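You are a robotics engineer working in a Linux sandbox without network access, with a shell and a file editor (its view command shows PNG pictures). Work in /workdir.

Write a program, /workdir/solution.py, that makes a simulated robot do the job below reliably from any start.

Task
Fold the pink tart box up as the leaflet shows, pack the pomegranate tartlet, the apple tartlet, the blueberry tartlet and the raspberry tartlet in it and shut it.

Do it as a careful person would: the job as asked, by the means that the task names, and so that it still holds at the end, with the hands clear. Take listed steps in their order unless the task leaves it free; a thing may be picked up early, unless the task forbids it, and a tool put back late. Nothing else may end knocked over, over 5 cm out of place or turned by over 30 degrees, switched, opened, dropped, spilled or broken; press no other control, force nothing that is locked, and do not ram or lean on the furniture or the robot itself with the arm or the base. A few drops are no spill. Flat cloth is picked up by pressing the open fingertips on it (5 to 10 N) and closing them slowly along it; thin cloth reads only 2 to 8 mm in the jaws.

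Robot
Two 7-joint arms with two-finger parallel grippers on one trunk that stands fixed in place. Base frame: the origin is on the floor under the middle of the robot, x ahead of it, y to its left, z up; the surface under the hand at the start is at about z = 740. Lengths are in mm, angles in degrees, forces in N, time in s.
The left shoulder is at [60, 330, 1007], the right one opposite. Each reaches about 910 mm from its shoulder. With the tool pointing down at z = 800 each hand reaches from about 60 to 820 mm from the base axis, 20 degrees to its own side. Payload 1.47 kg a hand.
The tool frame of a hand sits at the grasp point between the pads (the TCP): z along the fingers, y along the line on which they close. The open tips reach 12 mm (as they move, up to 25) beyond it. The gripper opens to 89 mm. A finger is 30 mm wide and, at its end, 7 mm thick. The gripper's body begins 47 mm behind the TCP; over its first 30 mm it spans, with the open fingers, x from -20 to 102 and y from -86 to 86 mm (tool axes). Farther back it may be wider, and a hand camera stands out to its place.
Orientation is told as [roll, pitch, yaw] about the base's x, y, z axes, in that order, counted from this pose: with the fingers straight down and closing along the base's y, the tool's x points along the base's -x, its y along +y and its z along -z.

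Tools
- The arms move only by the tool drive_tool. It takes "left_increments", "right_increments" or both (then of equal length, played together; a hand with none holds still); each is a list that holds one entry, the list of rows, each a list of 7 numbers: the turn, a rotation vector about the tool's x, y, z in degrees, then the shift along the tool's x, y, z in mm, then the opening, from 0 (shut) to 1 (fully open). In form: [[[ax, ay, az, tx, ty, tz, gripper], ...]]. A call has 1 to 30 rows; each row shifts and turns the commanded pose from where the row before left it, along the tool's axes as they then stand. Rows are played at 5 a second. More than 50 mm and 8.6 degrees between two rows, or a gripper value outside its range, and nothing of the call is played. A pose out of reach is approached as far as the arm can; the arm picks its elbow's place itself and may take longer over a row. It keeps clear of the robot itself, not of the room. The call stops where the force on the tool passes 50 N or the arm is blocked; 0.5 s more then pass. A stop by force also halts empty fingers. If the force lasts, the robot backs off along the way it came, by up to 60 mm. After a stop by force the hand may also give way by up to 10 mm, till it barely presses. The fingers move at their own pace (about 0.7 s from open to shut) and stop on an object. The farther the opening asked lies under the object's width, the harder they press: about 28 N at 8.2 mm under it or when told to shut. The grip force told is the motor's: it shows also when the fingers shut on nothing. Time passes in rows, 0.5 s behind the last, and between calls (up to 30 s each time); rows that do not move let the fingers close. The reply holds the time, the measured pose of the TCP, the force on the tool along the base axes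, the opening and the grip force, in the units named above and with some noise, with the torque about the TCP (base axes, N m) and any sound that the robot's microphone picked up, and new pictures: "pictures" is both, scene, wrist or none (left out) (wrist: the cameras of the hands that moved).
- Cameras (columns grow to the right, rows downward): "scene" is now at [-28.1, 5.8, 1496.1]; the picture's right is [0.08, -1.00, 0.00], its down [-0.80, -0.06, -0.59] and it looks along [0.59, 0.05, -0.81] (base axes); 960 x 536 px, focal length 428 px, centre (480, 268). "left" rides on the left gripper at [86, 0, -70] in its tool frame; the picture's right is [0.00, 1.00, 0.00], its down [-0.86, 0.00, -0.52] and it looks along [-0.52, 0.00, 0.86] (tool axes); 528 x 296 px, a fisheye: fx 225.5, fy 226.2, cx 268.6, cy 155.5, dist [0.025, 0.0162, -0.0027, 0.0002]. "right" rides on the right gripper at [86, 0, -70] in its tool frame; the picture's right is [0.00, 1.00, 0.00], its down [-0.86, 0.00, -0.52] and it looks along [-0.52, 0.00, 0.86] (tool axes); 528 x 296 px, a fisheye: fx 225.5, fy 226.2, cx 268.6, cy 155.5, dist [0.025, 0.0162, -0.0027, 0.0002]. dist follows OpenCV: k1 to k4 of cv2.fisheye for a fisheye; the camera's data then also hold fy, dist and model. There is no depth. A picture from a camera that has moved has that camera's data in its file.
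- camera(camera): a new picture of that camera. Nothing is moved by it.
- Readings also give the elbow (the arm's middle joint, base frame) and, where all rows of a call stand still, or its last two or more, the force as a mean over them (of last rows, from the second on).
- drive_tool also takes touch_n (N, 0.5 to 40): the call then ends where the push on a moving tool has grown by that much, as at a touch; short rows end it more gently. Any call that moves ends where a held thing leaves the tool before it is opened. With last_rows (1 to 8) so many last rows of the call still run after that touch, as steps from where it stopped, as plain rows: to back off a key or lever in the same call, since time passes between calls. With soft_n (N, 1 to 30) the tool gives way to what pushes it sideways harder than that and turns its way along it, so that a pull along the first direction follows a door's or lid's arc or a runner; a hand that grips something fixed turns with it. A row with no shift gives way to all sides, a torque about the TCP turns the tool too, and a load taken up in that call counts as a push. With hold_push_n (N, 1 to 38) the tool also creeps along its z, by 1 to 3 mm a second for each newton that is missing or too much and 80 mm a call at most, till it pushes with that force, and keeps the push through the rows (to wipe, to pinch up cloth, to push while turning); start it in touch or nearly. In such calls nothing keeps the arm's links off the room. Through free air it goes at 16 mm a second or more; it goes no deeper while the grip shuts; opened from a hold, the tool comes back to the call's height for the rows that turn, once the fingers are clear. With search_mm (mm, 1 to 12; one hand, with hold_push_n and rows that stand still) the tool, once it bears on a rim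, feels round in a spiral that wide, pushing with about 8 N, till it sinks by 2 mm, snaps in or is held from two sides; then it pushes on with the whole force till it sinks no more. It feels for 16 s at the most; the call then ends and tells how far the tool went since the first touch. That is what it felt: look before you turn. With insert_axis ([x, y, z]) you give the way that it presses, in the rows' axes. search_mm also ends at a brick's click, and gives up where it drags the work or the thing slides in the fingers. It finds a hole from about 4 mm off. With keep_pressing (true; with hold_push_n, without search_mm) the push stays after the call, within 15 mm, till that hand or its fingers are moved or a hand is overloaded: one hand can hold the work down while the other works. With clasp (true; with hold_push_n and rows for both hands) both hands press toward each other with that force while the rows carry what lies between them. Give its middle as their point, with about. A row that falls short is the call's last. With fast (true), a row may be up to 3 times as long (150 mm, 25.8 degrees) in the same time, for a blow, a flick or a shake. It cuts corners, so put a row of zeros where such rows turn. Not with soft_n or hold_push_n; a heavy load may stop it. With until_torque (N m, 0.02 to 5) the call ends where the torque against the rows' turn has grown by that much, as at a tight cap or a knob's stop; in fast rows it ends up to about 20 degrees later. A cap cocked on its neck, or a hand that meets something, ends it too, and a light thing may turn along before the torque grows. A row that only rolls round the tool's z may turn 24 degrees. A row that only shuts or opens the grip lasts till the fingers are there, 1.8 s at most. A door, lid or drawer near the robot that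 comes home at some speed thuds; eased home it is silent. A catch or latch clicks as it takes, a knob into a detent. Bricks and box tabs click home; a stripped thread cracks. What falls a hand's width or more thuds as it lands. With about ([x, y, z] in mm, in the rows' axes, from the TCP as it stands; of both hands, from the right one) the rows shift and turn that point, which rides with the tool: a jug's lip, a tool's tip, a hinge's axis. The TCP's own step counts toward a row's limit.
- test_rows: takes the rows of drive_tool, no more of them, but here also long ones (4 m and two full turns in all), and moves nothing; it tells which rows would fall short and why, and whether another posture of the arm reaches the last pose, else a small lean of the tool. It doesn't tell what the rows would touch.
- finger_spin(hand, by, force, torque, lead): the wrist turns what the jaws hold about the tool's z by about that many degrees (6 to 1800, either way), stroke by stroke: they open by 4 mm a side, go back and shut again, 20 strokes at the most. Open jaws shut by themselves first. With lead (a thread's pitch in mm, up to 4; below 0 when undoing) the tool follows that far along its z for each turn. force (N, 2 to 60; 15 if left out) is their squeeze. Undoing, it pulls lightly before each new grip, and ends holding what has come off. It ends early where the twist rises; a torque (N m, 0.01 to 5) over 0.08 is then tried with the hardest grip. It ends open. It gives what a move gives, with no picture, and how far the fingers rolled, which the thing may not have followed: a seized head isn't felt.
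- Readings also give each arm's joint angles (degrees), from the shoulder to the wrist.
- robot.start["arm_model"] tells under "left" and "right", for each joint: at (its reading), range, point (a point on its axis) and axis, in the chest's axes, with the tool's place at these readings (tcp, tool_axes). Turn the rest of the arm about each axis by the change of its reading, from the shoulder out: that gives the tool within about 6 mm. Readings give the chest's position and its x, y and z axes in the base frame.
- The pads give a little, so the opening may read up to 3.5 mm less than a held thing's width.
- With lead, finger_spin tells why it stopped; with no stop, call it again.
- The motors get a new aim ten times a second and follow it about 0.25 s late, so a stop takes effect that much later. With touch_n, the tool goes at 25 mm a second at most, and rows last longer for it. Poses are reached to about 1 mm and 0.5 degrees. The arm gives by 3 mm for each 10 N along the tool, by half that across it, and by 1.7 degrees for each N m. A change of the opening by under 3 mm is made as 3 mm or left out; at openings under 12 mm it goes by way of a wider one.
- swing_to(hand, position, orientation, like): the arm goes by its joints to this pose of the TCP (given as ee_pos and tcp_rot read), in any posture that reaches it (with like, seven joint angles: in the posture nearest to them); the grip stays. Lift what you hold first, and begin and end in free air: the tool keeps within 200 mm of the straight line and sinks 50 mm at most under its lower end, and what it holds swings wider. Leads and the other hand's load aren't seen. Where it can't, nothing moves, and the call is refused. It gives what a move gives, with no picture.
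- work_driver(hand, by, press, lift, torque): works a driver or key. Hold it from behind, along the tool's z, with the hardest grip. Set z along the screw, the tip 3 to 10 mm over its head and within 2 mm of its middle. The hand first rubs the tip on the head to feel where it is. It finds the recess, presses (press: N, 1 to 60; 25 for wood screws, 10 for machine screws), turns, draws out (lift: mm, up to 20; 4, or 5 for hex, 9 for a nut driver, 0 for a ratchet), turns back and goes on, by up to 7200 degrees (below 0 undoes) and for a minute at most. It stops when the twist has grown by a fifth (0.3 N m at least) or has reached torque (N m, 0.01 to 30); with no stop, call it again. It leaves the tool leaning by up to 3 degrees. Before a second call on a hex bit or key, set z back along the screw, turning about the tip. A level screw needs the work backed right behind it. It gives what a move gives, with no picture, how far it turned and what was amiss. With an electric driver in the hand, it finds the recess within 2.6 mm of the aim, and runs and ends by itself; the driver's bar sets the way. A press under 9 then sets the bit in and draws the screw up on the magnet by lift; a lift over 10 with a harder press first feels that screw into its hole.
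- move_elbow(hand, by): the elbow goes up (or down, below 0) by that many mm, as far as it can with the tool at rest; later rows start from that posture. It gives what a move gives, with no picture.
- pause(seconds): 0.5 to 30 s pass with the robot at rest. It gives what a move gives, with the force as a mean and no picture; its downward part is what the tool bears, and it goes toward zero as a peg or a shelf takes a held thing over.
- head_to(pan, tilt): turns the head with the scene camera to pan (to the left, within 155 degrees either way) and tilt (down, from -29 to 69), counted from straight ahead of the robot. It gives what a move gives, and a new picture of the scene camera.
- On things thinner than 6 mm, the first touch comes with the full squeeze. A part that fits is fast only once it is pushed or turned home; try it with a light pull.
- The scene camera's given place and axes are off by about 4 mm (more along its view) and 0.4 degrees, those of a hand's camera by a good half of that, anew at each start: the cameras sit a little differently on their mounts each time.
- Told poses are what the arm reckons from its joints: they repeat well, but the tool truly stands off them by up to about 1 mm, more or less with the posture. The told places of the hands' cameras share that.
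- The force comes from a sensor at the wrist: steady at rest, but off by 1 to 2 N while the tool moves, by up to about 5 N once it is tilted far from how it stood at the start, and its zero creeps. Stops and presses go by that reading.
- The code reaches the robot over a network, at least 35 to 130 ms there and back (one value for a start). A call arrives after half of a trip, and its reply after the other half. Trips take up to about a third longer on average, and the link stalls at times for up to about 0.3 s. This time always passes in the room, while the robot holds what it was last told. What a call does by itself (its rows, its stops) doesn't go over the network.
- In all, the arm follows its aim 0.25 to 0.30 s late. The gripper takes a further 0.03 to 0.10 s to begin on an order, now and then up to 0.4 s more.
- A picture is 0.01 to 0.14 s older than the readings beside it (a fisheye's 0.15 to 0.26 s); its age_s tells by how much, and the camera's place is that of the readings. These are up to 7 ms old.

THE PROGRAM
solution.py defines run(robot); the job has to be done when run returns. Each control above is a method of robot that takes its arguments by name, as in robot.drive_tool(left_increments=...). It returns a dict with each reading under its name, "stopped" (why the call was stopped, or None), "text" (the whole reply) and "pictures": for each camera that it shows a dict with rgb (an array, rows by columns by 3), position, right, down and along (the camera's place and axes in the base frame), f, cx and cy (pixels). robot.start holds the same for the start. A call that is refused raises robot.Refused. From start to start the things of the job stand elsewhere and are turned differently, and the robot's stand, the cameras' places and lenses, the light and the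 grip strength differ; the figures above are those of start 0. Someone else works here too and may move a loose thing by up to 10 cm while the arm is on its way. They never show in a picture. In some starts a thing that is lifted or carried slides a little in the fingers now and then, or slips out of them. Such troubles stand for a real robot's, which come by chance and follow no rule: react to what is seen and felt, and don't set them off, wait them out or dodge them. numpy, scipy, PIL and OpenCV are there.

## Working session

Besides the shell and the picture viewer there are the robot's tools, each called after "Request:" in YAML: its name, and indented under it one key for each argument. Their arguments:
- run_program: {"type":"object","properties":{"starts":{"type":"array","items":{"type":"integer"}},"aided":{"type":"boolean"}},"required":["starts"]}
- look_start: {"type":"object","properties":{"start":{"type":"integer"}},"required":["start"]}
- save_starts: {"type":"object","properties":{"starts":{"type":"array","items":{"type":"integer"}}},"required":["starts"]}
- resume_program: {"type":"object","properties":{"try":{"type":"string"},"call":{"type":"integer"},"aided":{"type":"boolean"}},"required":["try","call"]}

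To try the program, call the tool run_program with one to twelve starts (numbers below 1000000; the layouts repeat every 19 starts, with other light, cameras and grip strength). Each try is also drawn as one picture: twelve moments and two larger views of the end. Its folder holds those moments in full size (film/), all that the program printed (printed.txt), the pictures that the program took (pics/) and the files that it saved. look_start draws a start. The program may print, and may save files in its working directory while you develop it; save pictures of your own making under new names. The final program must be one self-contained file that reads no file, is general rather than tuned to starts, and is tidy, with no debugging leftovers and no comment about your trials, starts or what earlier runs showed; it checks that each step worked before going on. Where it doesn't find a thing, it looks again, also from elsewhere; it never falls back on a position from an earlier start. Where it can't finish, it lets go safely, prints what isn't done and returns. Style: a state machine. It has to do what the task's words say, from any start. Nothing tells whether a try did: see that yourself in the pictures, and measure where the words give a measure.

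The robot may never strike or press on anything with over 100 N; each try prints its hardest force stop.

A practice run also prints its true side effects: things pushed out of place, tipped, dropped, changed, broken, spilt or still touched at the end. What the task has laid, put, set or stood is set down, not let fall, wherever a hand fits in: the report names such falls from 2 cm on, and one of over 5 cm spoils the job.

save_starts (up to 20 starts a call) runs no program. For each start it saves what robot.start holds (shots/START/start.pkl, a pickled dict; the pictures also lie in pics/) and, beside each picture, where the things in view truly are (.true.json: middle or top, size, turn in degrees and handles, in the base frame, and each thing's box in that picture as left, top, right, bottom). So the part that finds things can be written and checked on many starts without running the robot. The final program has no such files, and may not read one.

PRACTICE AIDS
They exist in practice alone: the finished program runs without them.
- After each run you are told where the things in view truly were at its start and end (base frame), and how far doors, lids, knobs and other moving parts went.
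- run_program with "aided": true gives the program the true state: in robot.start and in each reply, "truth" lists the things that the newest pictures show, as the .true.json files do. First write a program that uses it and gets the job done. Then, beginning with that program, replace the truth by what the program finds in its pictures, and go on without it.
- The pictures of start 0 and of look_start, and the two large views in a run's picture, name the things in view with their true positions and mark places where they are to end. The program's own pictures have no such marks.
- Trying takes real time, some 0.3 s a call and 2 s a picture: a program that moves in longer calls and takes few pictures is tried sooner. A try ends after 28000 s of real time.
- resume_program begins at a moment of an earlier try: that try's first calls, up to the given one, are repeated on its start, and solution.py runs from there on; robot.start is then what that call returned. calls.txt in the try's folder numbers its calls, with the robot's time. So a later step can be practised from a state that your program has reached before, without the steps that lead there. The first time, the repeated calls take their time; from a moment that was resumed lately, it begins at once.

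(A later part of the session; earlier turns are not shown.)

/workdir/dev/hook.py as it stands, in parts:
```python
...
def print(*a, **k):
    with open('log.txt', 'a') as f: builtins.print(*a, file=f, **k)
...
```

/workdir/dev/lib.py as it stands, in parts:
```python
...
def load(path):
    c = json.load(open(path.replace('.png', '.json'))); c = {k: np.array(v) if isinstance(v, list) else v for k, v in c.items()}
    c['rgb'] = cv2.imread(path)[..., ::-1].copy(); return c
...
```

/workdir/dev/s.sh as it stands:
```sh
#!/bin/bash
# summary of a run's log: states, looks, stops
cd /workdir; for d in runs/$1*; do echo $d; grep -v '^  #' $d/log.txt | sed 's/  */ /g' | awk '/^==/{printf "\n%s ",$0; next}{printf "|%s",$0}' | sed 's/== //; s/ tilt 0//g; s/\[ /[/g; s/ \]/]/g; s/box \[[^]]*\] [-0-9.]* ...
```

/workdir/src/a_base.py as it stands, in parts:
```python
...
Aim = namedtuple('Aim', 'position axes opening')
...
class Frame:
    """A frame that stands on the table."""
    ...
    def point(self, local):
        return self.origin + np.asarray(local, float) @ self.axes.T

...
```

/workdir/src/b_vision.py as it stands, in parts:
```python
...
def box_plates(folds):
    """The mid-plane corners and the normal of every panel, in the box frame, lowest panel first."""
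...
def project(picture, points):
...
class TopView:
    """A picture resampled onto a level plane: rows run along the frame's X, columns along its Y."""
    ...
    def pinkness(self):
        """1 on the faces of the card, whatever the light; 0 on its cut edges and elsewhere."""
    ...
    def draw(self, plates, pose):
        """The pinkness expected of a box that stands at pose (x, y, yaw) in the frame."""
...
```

```bash
cd /workdir; ls runs | tail -8; dev/s.sh 029_start24 260; grep -n 'left the tool\|force\|stopped' runs/029_start19/log.txt | cut -c1-330 | head -20
```

```text
027_start107
027_start99
028_start100
028_start105
028_start109
029_start19
029_start24
029_start26
runs/029_start24

survey t0 #0 | corner [206.1 -204.5]
calibrate t8 #3 | err [1.7 4.8] -0.4| mount [3.92, 4.79, 4.17, 0.44, -0.01, -0.02]| corner [208.1 -196.5]
calibrate t19 #9 | err [-2. -2.6] -0.8| mount [-2.86, 3.64, -1.49, 0.77, -0.12, -0.05]| corner [208.1 -196.5]
calibrate t34 #17 
find_row t34 #17 | tartlets p[570.5 182.5 8.]e[0.5 0.5] r[567.6 -94.1 8.]e[-0.4 -0.1] b[569. -1.4 8.]e[0. 0.6] a[570.5 89.8 8.]e[0.5 -0.2] missing []
place_blank t44 #21 | err [-1.1 0.5] -0.4
place_blank t61 #31 | err [0.6 -2.5] -0.2
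place_blank t77 #41 | err [1.2 -2.7] -0.7
start_sides t79 #43 | err [0.5 -3.3] -0.7| err [0.1 -4.3] 0.1 OVERRIDE
start_sides t104 #61 | err [-0. -2.5] -0.4| err [0.2 -3.5] 0.0| err [-3.8 -3.2] 0.0 NS=43/42 FS=42/43
start_sides t147 #81 
set_sides t147 #81 | err [-4.8 -3.2] 0.2 OVERRIDE FS=92/92 FFE=-34/-32 FBE=0/-32!
set_sides t168 #86 | err [-3.2 -2.8] 0.8 NS=97/94 NFE=-43/-38! NBE=62/-38!
set_sides t190 #91 
fold_front_ears t190 #91 | err [-1. -2.2] 0.0 NS=90/89 NFE=91/89
fold_front_ears t202 #95 | err [-0.1 -2.2] 0.8 FS=90/86 FFE=88/86
fold_front_ears t213 #99 
fold_back_ears t213 #99 | err [0.4 -1.5] 0.6| err [0.4 -0.2] 0.6| err [1.1 -0.5] 0.6 NS=89/88 NBE=86/88
fold_back_ears t239 #113 | err [-0.5 -0.5] 0.1 FS=90/87 FBE=88/88
fold_back_ears t250 #117 
square_sides t250 #117 | err [0.3 -2.] 0.1| err [-0.6 -1.5] 0.5| err [-1. -1.7] -0.2 NS=93/92 FS=94/92
bend_front t277 #130 | err [-0.1 -5.7] -0.3 OVERRIDE front=49/48 top=58/52! inner=15/17
roll_front t290 #134 
lock_front t313 #146 | err [1.6 -1.2] 0.4 front=88/89
raise_back t327 #155 | err [-1.2 10.5] 0.3 OVERRIDE back=34 lid=2
lay_lid t352 #165 | err [1.5 -2.5] 0.6 back=1/5 lid=2
fold_flap t360 #168 | err [0.7 -0.3] -0.4 back=4/9! lid=7/-1! flap=61/63
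fold_wings t391 #184 | err [-2.1 -0.2] 0.2 back=7/10 lid=-0/-1 FW=90/91
fold_wings t430 #203 | err [-2.2 -1.5] -0.2 back=6/8 lid=-0/-1 NW=90/92
fold_wings t469 #222 
open_lid t469 #222 | err [0.9 10.6] -0.1 OVERRIDE back=37 lid=5
pack t495 #232 | tartlets p[571.8 182. 8.]e[1.8 -0.] a[570.3 90.8 8.]e[0.3 0.8] missing ['b', 'r']| tartlets p[568.7 182.9 8.]e[-1.3 0.9] a[568.7 90.4 8.]e[-1.3 0.4] missing ['b', 'r']| tartlets p[329. -7.1 0.]e[-1. 0.9] missing ['a', 'b', 'r']
pack t528 #251 | tartlets a[570.2 89.5 8.]e[0.2 -0.5] b[568.7 5.8 8.]e[-0.3 7.8] missing ['p', 'r']| tartlets a[570.1 89.2 8.]e[0.1 -0.8] missing ['p', 'b', 'r']| tartlets a[399.4 -6.9 0.]e[-0.6 -0.9] missing ['p', 'b', 'r']
pack t559 #267 | tartlets r[570.2 -89.9 8.]e[2.2 4.1] b[568.7 -1.7 8.]e[-0.3 0.3] missing ['p', 'a']| tartlets b[567.1 -3.5 8.]e[-1.9 -1.5] missing ['p', 'a', 'r']| tartlets p[329. -10.8 0.]e[-1. -2.8] a[400.2 -7.7 0.]e[0.2 -1.7] b[330.5 -75.8 0.]e[-0.5 -1.8] 
pack t583 #282 | tartlets r[568.8 -94.5 8.]e[0.8 -0.5] missing ['p', 'a', 'b']| tartlets r[567.2 -94.8 8.]e[-0.8 -0.8] missing ['p', 'a', 'b']| tartlets p[328.4 -7.8 0.]e[-1.6 0.2] r[399.6 -77.5 0.]e[-0.4 0.5] missing ['a', 'b']
pack t610 #297 
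shut_lid t610 #297 | err [-3. 113.1] 7.6 OVERRIDE|shut_lid: stopped in row 3 (right hand): the force on the tool passed its limit at 50 N (the readings are from after the stop); the commanded pose is now the measured one
recover t620 #302 | err [-5.1 120.] 2.4 OVERRIDE front=29/90! top=66/86! inner=61/93! back=153 lid=-118 flap=61/63 NS=98/91! NW=86 NFE=58/90! NBE=41 FS=90/90 FW=82 FFE=103/90! FBE=50
shut_lid t634 #311 | err [-4.7 117.9] 2.8 OVERRIDE
check_lid t676 #326 | err [-2.4 -0.2] 1.2 lid=91/92 FW=82/90
finish t678 #328 |The box is folded, packed and shut.|END {'NW': 90.9, 'FW': 90.0, 'lid': 92.3, 'flap': 87.3, 'back': 87.5, 'front': 89.5, 'top': 86.0, 'inner': 93.2, 'NS': 91.3, 'FS': 89.9, 'NBE': 89.5, 'FBE': 89.5, 'NFE': 89.6, 'FFE': 89.6}

139:  #116 t260 drive R [  0.8 -77.9  22. ] F[ 1.5 -0.2 -0.3] o24.1/3.7 j[-6, 4, 8, 147, 0, 29, 2] stopped in row 18 (right hand): the held thing left the tool; the commanded pose is now the measured one
140:roll_front: stopped in row 18 (right hand): the held thing left the tool; the commanded pose is now the measured one
163:  #137 t300 drive R [  0.4 -70.6  41.5] F[ 0.4 -2.3 -0.1] o45.2/1.9 j[16, 2, -17, 146, 25, 35, -22] stopped in row 9 (right hand): the held thing left the tool; the commanded pose is now the measured one
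164:roll_front: stopped in row 9 (right hand): the held thing left the tool; the commanded pose is now the measured one
166:  #138 t301 drive R [  0.5 -77.6  64.2] F[-0.7  0.1  2.6] o24.1/0.1 j[14, -2, -18, 145, 22, 39, -20] stopped in row 3 (left hand): the force on the tool passed its limit at 57 N (the readings are from after the stop); the commanded pose is now the measured one
167:recovering: stopped in row 3 (left hand): the force on the tool passed its limit at 57 N (the readings are from after the stop); the commanded pose is now the measured one
188:  #158 t342 drive R [  0.8 -80.4  17. ] F[ 1.6 -2.2 -0.9] o25.2/3.3 j[42, 6, -38, 148, 8, 28, -2] stopped in row 2 (right hand): the held thing left the tool; the commanded pose is now the measured one
189:roll_front: stopped in row 2 (right hand): the held thing left the tool; the commanded pose is now the measured one
222:  #187 t393 drive R [  2.3 -88.3  53.5] F[-1.7  3.4 11.1] o14.8/0.0 j[111, 4, -108, 146, 7, 35, -3] stopped in row 3 (right hand): the held thing left the tool; the commanded pose is now the measured one
223:recovering: stopped in row 3 (right hand): the held thing left the tool; the commanded pose is now the measured one
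236:Not done: stopped at "roll front"; packed: nothing.
```

```bash
cd /workdir; ls runs/029_start24 runs/029_start24/pics | head -30
```

```text
runs/029_start24:
calls.txt
film
film.png
log.txt
looks.pkl
pics
printed.txt
solution.py

runs/029_start24/pics:
000_left.json
000_left.png
000_right.json
000_right.png
000_scene.json
000_scene.png
004_scene.json
004_scene.png
006_right.json
006_right.png
009_right.json
009_right.png
011_right.json
011_right.png
017_left.json
017_left.png
019_left.json
019_left.png
022_left.json
```

```bash
cd /workdir; grep -n -B4 -A2 'passed its limit' runs/029_start26/log.txt | cut -c1-260 | head -50; echo; grep -n -B3 -A1 'passed its limit' runs/029_start24/log.txt | cut -c1-260;  sed -n 160,170p runs/029_start19/log.txt | cut -c1-220
```

```text
78-  #66 t138 drive R [124.  -55.8  76.5] F[-0.2  0.5 -0.1] o0.0/20.7
79-  #67 t140 drive R [  -8.3 -170.9  147.7] F[-0.3  0.4  0.4] o0.0/20.8
80-   box [ 389.1 -293. ] -0.3 err [ 2.1 -2. ] -0.3 tilt 0 FS=88/88 FFE=-16/-16 FBE=-27/-16!
81-== set_sides t140 #68
82:  #69 t145 drive R [-73.  -52.9  28.8] F[-1.8  2.1  7.2] o0.0/21.0 j[-26, -8, 13, 158, 20, 47, -26] stopped in row 19 (left hand): the force on the tool passed its limit at 50 N (the readings are from after the stop); the commanded pose is now the measured 
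83:set_sides: stopped in row 19 (left hand): the force on the tool passed its limit at 50 N (the readings are from after the stop); the commanded pose is now the measured one
84-== recover t145 #69
85-  #70 t146 drive R [-62.4 -67.4  79.5] F[-0.6  0.5  0.2] o0.0/20.6
--
219-  #187 t413 drive R [ -0.2 -88.5  18.1] F[ 1.4  0.5 -0.6] o16.5/20.9
220-roll_front: the front wall has not closed up
221-== recover t413 #187
222-  #188 t415 drive R [ -0.9 -88.3  17.7] F[0.1 3.6 0.6] o18.0/6.6
223:  #189 t416 drive R [ -0.9 -88.4  32.1] F[-2.1  1.   5.8] o15.9/3.2 j[21, -4, -28, 154, -4, 30, -8] stopped in row 3 (left hand): the force on the tool passed its limit at 50 N (the readings are from after the stop); the commanded pose is now the measured 
224:recovering: stopped in row 3 (left hand): the force on the tool passed its limit at 50 N (the readings are from after the stop); the commanded pose is now the measured one
225-  #190 t417 drive R [ -1.9 -88.3  30.5] F[0.1 1.3 1.7] o26.7/0.1
226-  #191 t418 drive R [ -1.7 -88.6  85.1] F[-0.6  0.4 -0.1] o26.7/0.0

337-   box [361.   72.1] 7.6 err [ -3.  113.1] 7.6 tilt 0 OVERRIDE
338-  #300 t616 drive R [  -0.4 -100.1   38.2] F[ 0.1 -0.3  0.2] o0.0/21.8
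339-  #301 t619 drive L [  0.8 280.   75.8] F[ 0.7 -1.2 -0.2] o0.0/15.7
340:  #302 t620 drive L [ -0.  248.7  64.6] F[0.4 1.5 2.2] o0.0/16.0 j[7, 4, -20, 153, 64, 65, -64] stopped in row 3 (right hand): the force on the tool passed its limit at 50 N (the readings are from after the stop); the commanded pose is now the measured one
341:shut_lid: stopped in row 3 (right hand): the force on the tool passed its limit at 50 N (the readings are from after the stop); the commanded pose is now the measured one
342-== recover t620 #302
  #134 t292 drive R [ -39.3 -169.   147.4] F[-0.1  0.1 -0.2] o0.0/22.7
   box [ 442.5 -230.8] 0.0 err [1.5 0.2] 0.0 tilt 0
  #136 t297 drive R [ -0.2 -58.8  70.2] F[-0.2 -3.6  1.7] o88.7/0.2
  #137 t300 drive R [  0.4 -70.6  41.5] F[ 0.4 -2.3 -0.1] o45.2/1.9 j[16, 2, -17, 146, 25, 35, -22] stopped in row 9 (right hand): the held thing left the tool; the commanded pose is now the measured one
roll_front: stopped in row 9 (right hand): the held thing left the tool; the commanded pose is now the measured one
== recover t300 #137
  #138 t301 drive R [  0.5 -77.6  64.2] F[-0.7  0.1  2.6] o24.1/0.1 j[14, -2, -18, 145, 22, 39, -20] stopped in row 3 (left hand): the force on the tool passed its limit at 57 N (the readings are from after the stop); th
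recovering: stopped in row 3 (left hand): the force on the tool passed its limit at 57 N (the readings are from after the stop); the commanded pose is now the measured one
  #139 t302 drive R [ -0.8 -77.7  63.5] F[0.3 0.7 2.2] o36.5/0.0
  #140 t304 drive R [ -1.4 -91.2 116.7] F[0.1 0.  0.7] o36.5/0.1
  #141 t306 drive L [ 0.1 56.9 77.3] F[0.4 0.4 0.3] o0.0/22.2
```

```bash
cd /workdir; for f in $(grep -l 'passed its limit' runs/*/log.txt runs/*/printed.txt 2>/dev/null); do echo $f; grep 'passed its limit' $f | grep -v '^[a-z_]*: ' | cut -c1-250; done; cat runs/029_start24/printed.txt | head -20; sed -n 298,304p runs/029_start24/calls.txt | cut -c1-250
```

```text
runs/029_start19/log.txt
  #138 t301 drive R [  0.5 -77.6  64.2] F[-0.7  0.1  2.6] o24.1/0.1 j[14, -2, -18, 145, 22, 39, -20] stopped in row 3 (left hand): the force on the tool passed its limit at 57 N (the readings are from after the stop); the commanded pose is now the me
runs/029_start24/log.txt
  #302 t620 drive L [ -0.  248.7  64.6] F[0.4 1.5 2.2] o0.0/16.0 j[7, 4, -20, 153, 64, 65, -64] stopped in row 3 (right hand): the force on the tool passed its limit at 50 N (the readings are from after the stop); the commanded pose is now the measur
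runs/029_start26/log.txt
  #69 t145 drive R [-73.  -52.9  28.8] F[-1.8  2.1  7.2] o0.0/21.0 j[-26, -8, 13, 158, 20, 47, -26] stopped in row 19 (left hand): the force on the tool passed its limit at 50 N (the readings are from after the stop); the commanded pose is now the me
  #189 t416 drive R [ -0.9 -88.4  32.1] F[-2.1  1.   5.8] o15.9/3.2 j[21, -4, -28, 154, -4, 30, -8] stopped in row 3 (left hand): the force on the tool passed its limit at 50 N (the readings are from after the stop); the commanded pose is now the mea
298 613.0 s drive_tool
299 613.1 s camera
300 615.8 s drive_tool
301 619.3 s drive_tool
302 620.5 s drive_tool
303 621.8 s drive_tool
304 622.9 s drive_tool
```

```bash
cd /workdir
cat > dev/vh.py <<'E'
"""offline harness for looks.pkl"""
import pickle, glob, sys, time
exec(open('/workdir/src/a_base.py').read()); exec(open('/workdir/src/b_vision.py').read())
np.set_printoptions(precision=1, suppress=True, linewidth=220)
def abbr(n): return ''.join(w[0] for w in n.split()).upper() if ' ' in n else n
def unpack(p): return dict(p, rgb=cv2.imdecode(p['rgb'], cv2.IMREAD_COLOR), hands=[Aim(*h) for h in p['hands']])
def looks(run, kind='box'):
    out = []
    for d in sorted(glob.glob(f'/workdir/runs/{run}*')):
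        with open(d + '/looks.pkl', 'rb') as f:
            while True:
                try: k = pickle.load(f)
                except EOFError: break
                k['run'] = d.split('/')[-1]
                if k['kind'] == kind: out.append(k)
    return out
def get(run, call): return next(k for k in looks(run) if k['call'] == call)
def overlay(pic, box, folds, scale=2, colour=(0, 255, 0)):
    im = cv2.resize(np.ascontiguousarray(pic['rgb']), None, fx=scale, fy=scale, interpolation=cv2.INTER_CUBIC)
    for plate in box_plates(folds):
        c = plate[0]; pts = np.vstack([np.linspace(a, b, 8) for a, b in zip(c, np.roll(c, -1, 0))])
        u, v = project(pic, box.point(pts))
        cv2.polylines(im, [np.int32(16 * ((np.c_[u, v] + .5) * scale - .5))], True, colour, 1, cv2.LINE_AA, 4)
    return im
def truth(k):
    b = k['box']; return Frame(*b['centre'][:2], b['yaw']), {**k['before'][1], **k['expected'], **k['folds']}
def sheet(ims, cols, name='/workdir/v/a.png'):
    h = max(i.shape[0] for i in ims); w = max(i.shape[1] for i in ims)
    S = np.zeros((h * -(-len(ims) // cols), w * cols, 3), np.uint8)
    for n, i in enumerate(ims):
        if i.ndim == 2: i = np.dstack([i] * 3)
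        S[n // cols * h:n // cols * h + i.shape[0], n % cols * w:n % cols * w + i.shape[1]] = i
    cv2.imwrite(name, S[..., ::-1])
E
cat > /tmp/t.py <<'E'
exec(open('/workdir/dev/vh.py').read())
L = looks('029_start24'); print([k['call'] for k in L]); print(L[3]['box'])
ims=[]
for c in (41+2, 134, 165, 299):
    k = get('029_start24', c); p = unpack(k['picture']); ims.append(overlay(p, *truth(k), scale=1.8))
sheet(ims, 2)
E
python3 /tmp/t.py
```

```text
[9, 17, 24, 34, 43, 45, 50, 63, 68, 81, 86, 91, 95, 99, 104, 109, 113, 117, 121, 126, 130, 134, 155, 165, 168, 184, 203, 222, 232, 299, 311, 313, 328]
{'name': 'pink tart box', 'centre': [363.0, -57.0, 742.0], 'size': [173.0, 183.0, 3.0], 'yaw': 1.0, 'tilt': 0, 'foot_top_z': [740.0, 743.0], 'at': 34}
```

View /workdir/v/a.png

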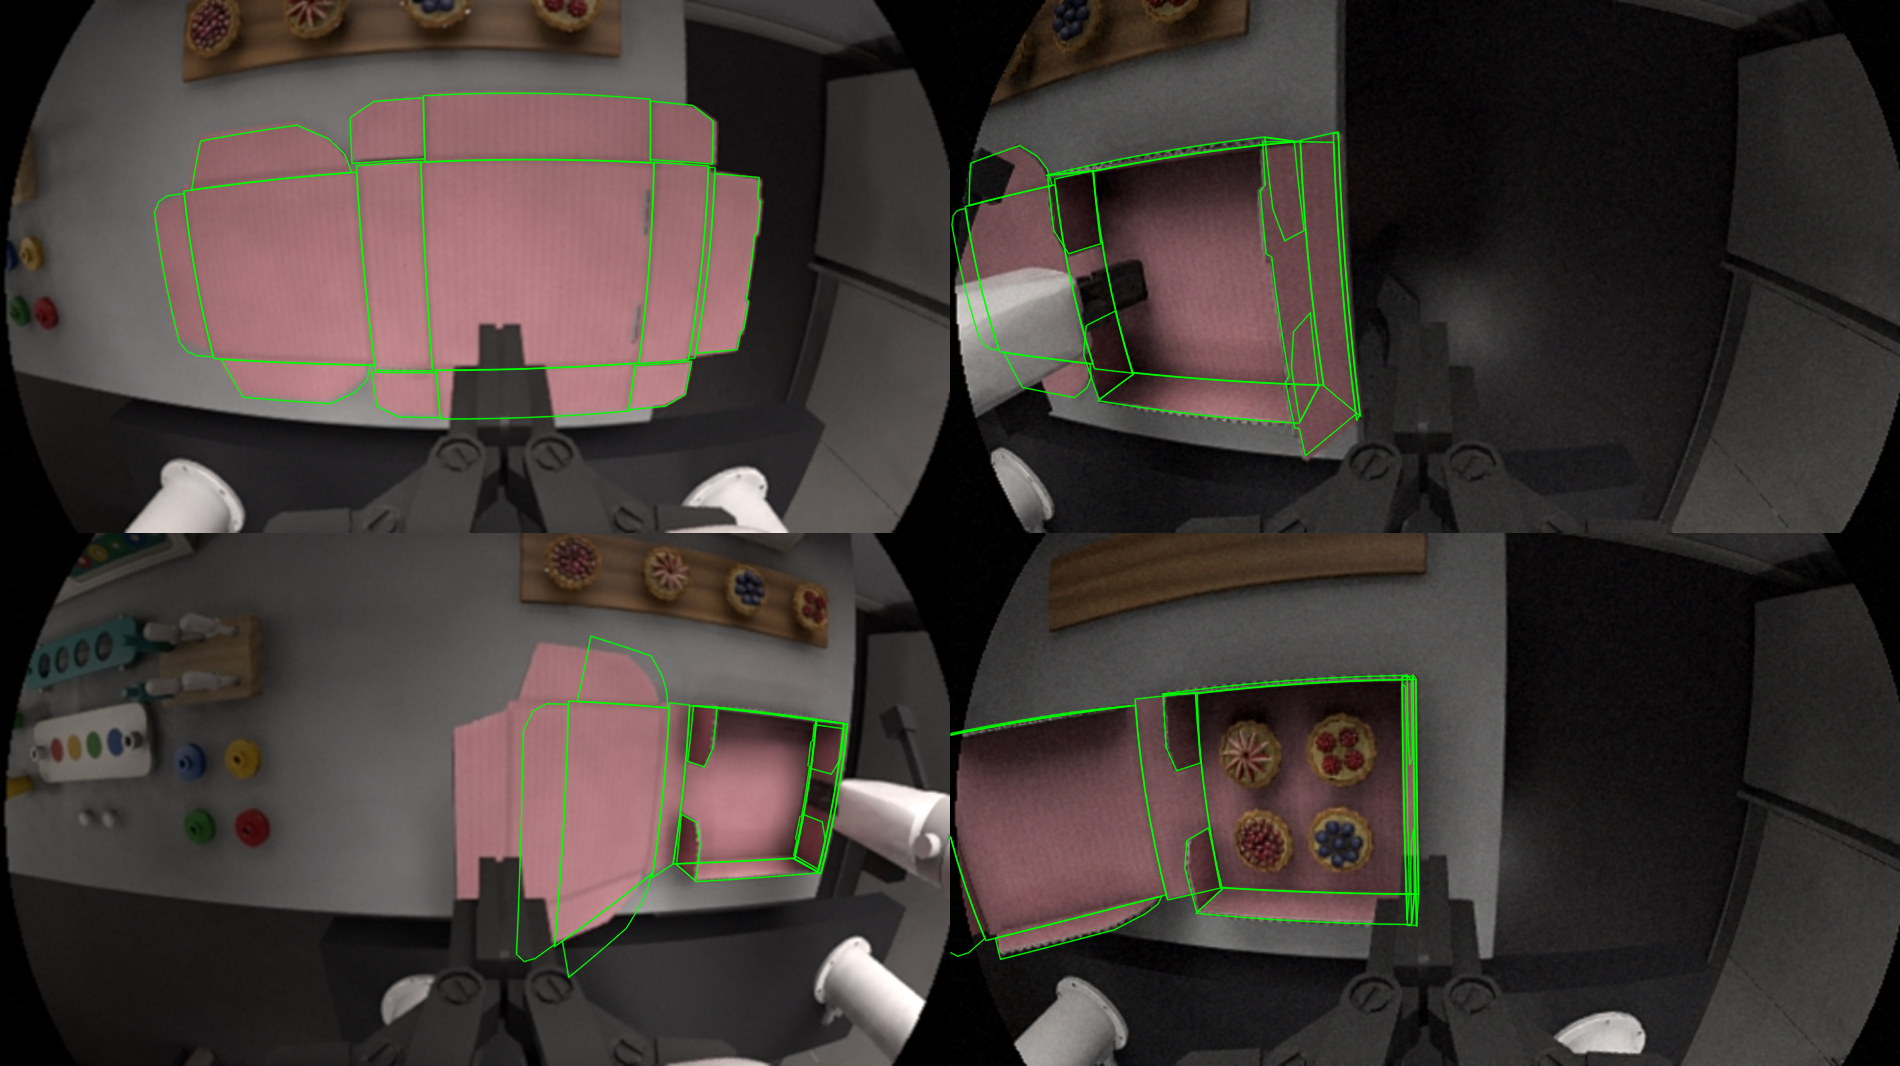

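```bash
cd /workdir; cat > /tmp/t.py <<'E'
exec(open('/workdir/dev/vh.py').read())
ims=[]
for c in (43, 134, 165, 299):
    k = get('029_start24', c); p = unpack(k['picture']); box, folds = truth(k)
    if c == 165: folds.update(back=34, lid=2)
    if c == 299: folds.update(back=37, lid=5)
    v = TopView(p, box, (-230, -260), (230, 420), 0.8)
    pk = np.uint8(255*v.pinkness()); d = v.draw(box_plates(folds), (0,0,0))
    im = np.dstack([pk, d, np.where(v.seen, d, 128).astype(np.uint8)]); ims.append(im[::-1, ::-1])
sheet(ims, 2)
E
python3 /tmp/t.py
```

```text
(no output)
```

View /workdir/v/a.png

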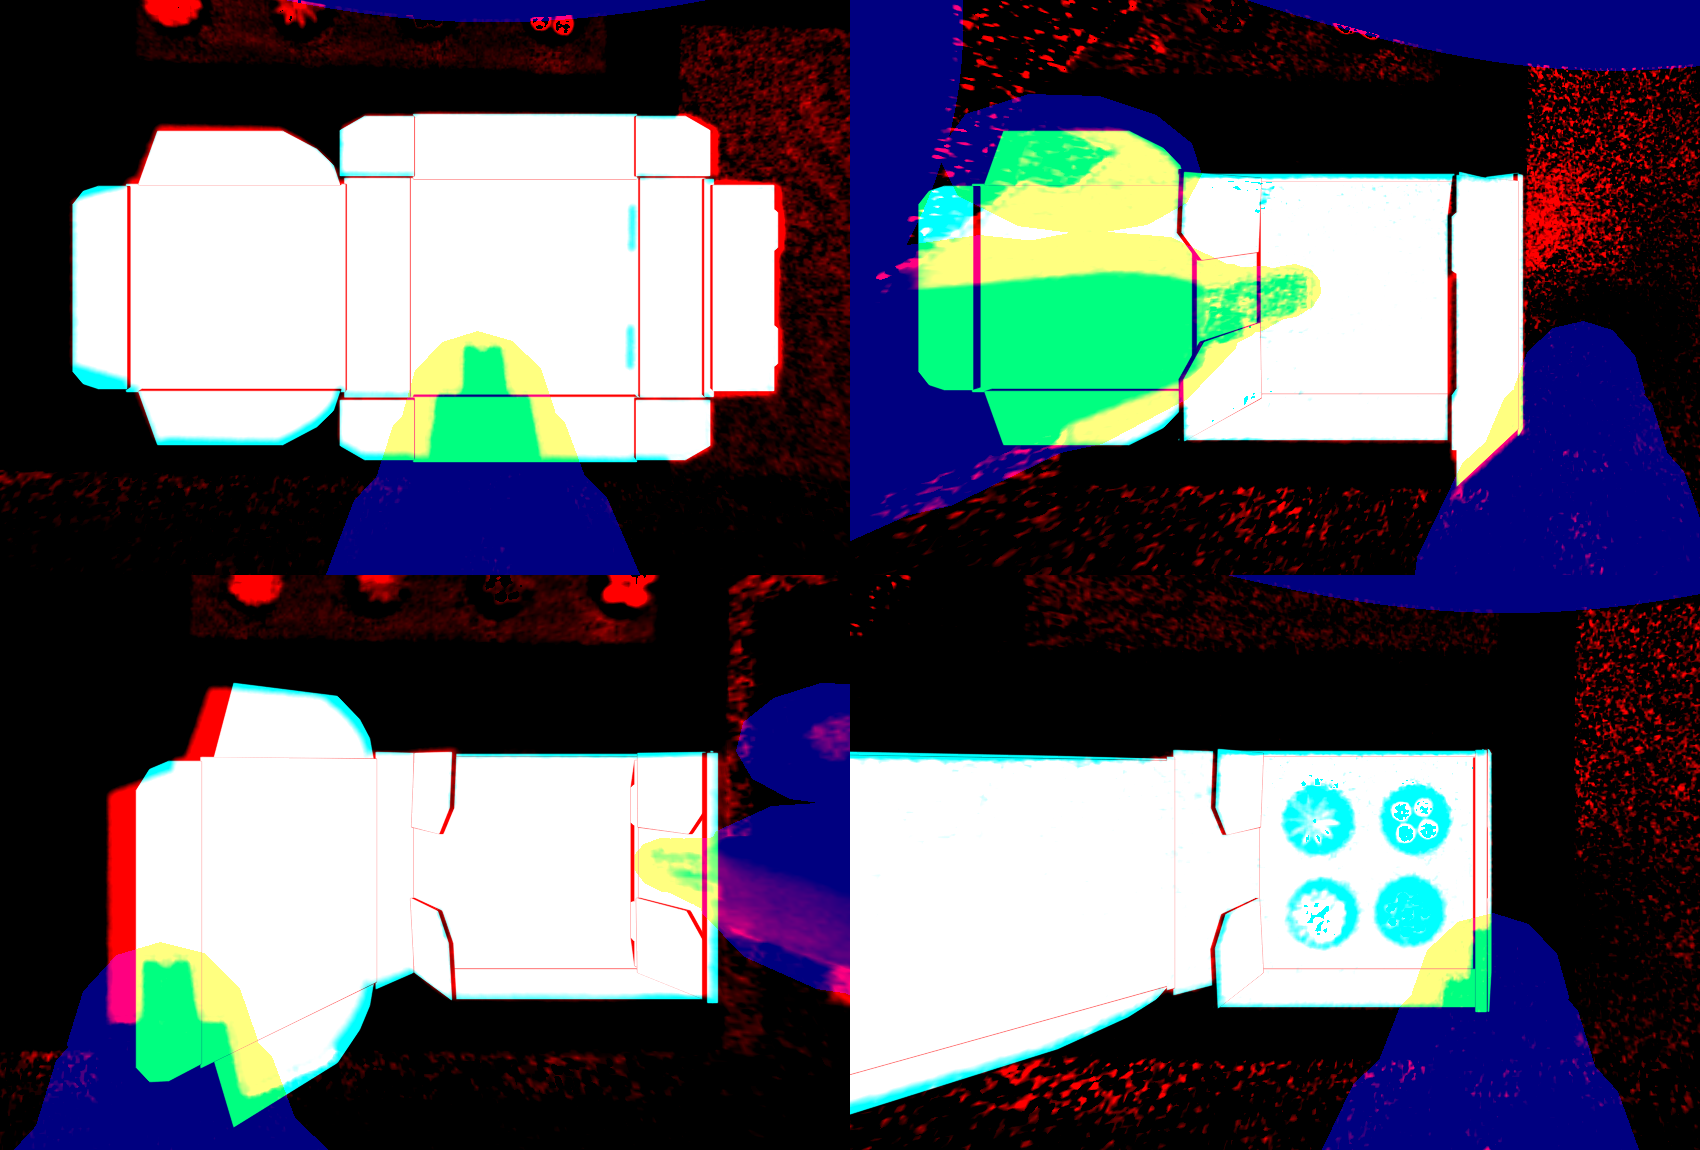

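```bash
cd /workdir; cat > /tmp/t.py <<'E'
exec(open('/workdir/dev/vh.py').read())
ims=[]
for run, idx in (('029_start24', (11,12,16)), ('029_start26', (11,14,19)), ('029_start19', (10,13,17))):
    L = looks(run)
    for i in idx:
        k = L[i]; p = unpack(k['picture']); box, folds = truth(k)
        u, v = project(p, box.point([(0,0,20)])); u = int(np.clip(u[0]-140,0,248)); v = int(np.clip(v[0]-110, 0, 76))
        c = p['rgb'][v:v+220, u:u+280].astype(np.float32); c = np.uint8(np.clip(c*200/np.percentile(c[...,0], 95), 0, 255))
        ims.append(cv2.resize(c, None, fx=2.2, fy=2.2, interpolation=cv2.INTER_CUBIC)); print(run, k['call'], list(k['expected']))
sheet(ims, 3)
E
python3 /tmp/t.py
```

```text
029_start24 91 ['near side', 'near front ear', 'near back ear']
029_start24 95 ['near front ear', 'near side']
029_start24 113 ['near back ear', 'near side']
029_start26 86 []
029_start26 99 ['far front ear', 'far side']
029_start26 122 []
029_start19 74 ['near front ear', 'near side']
029_start19 88 []
029_start19 106 []
```

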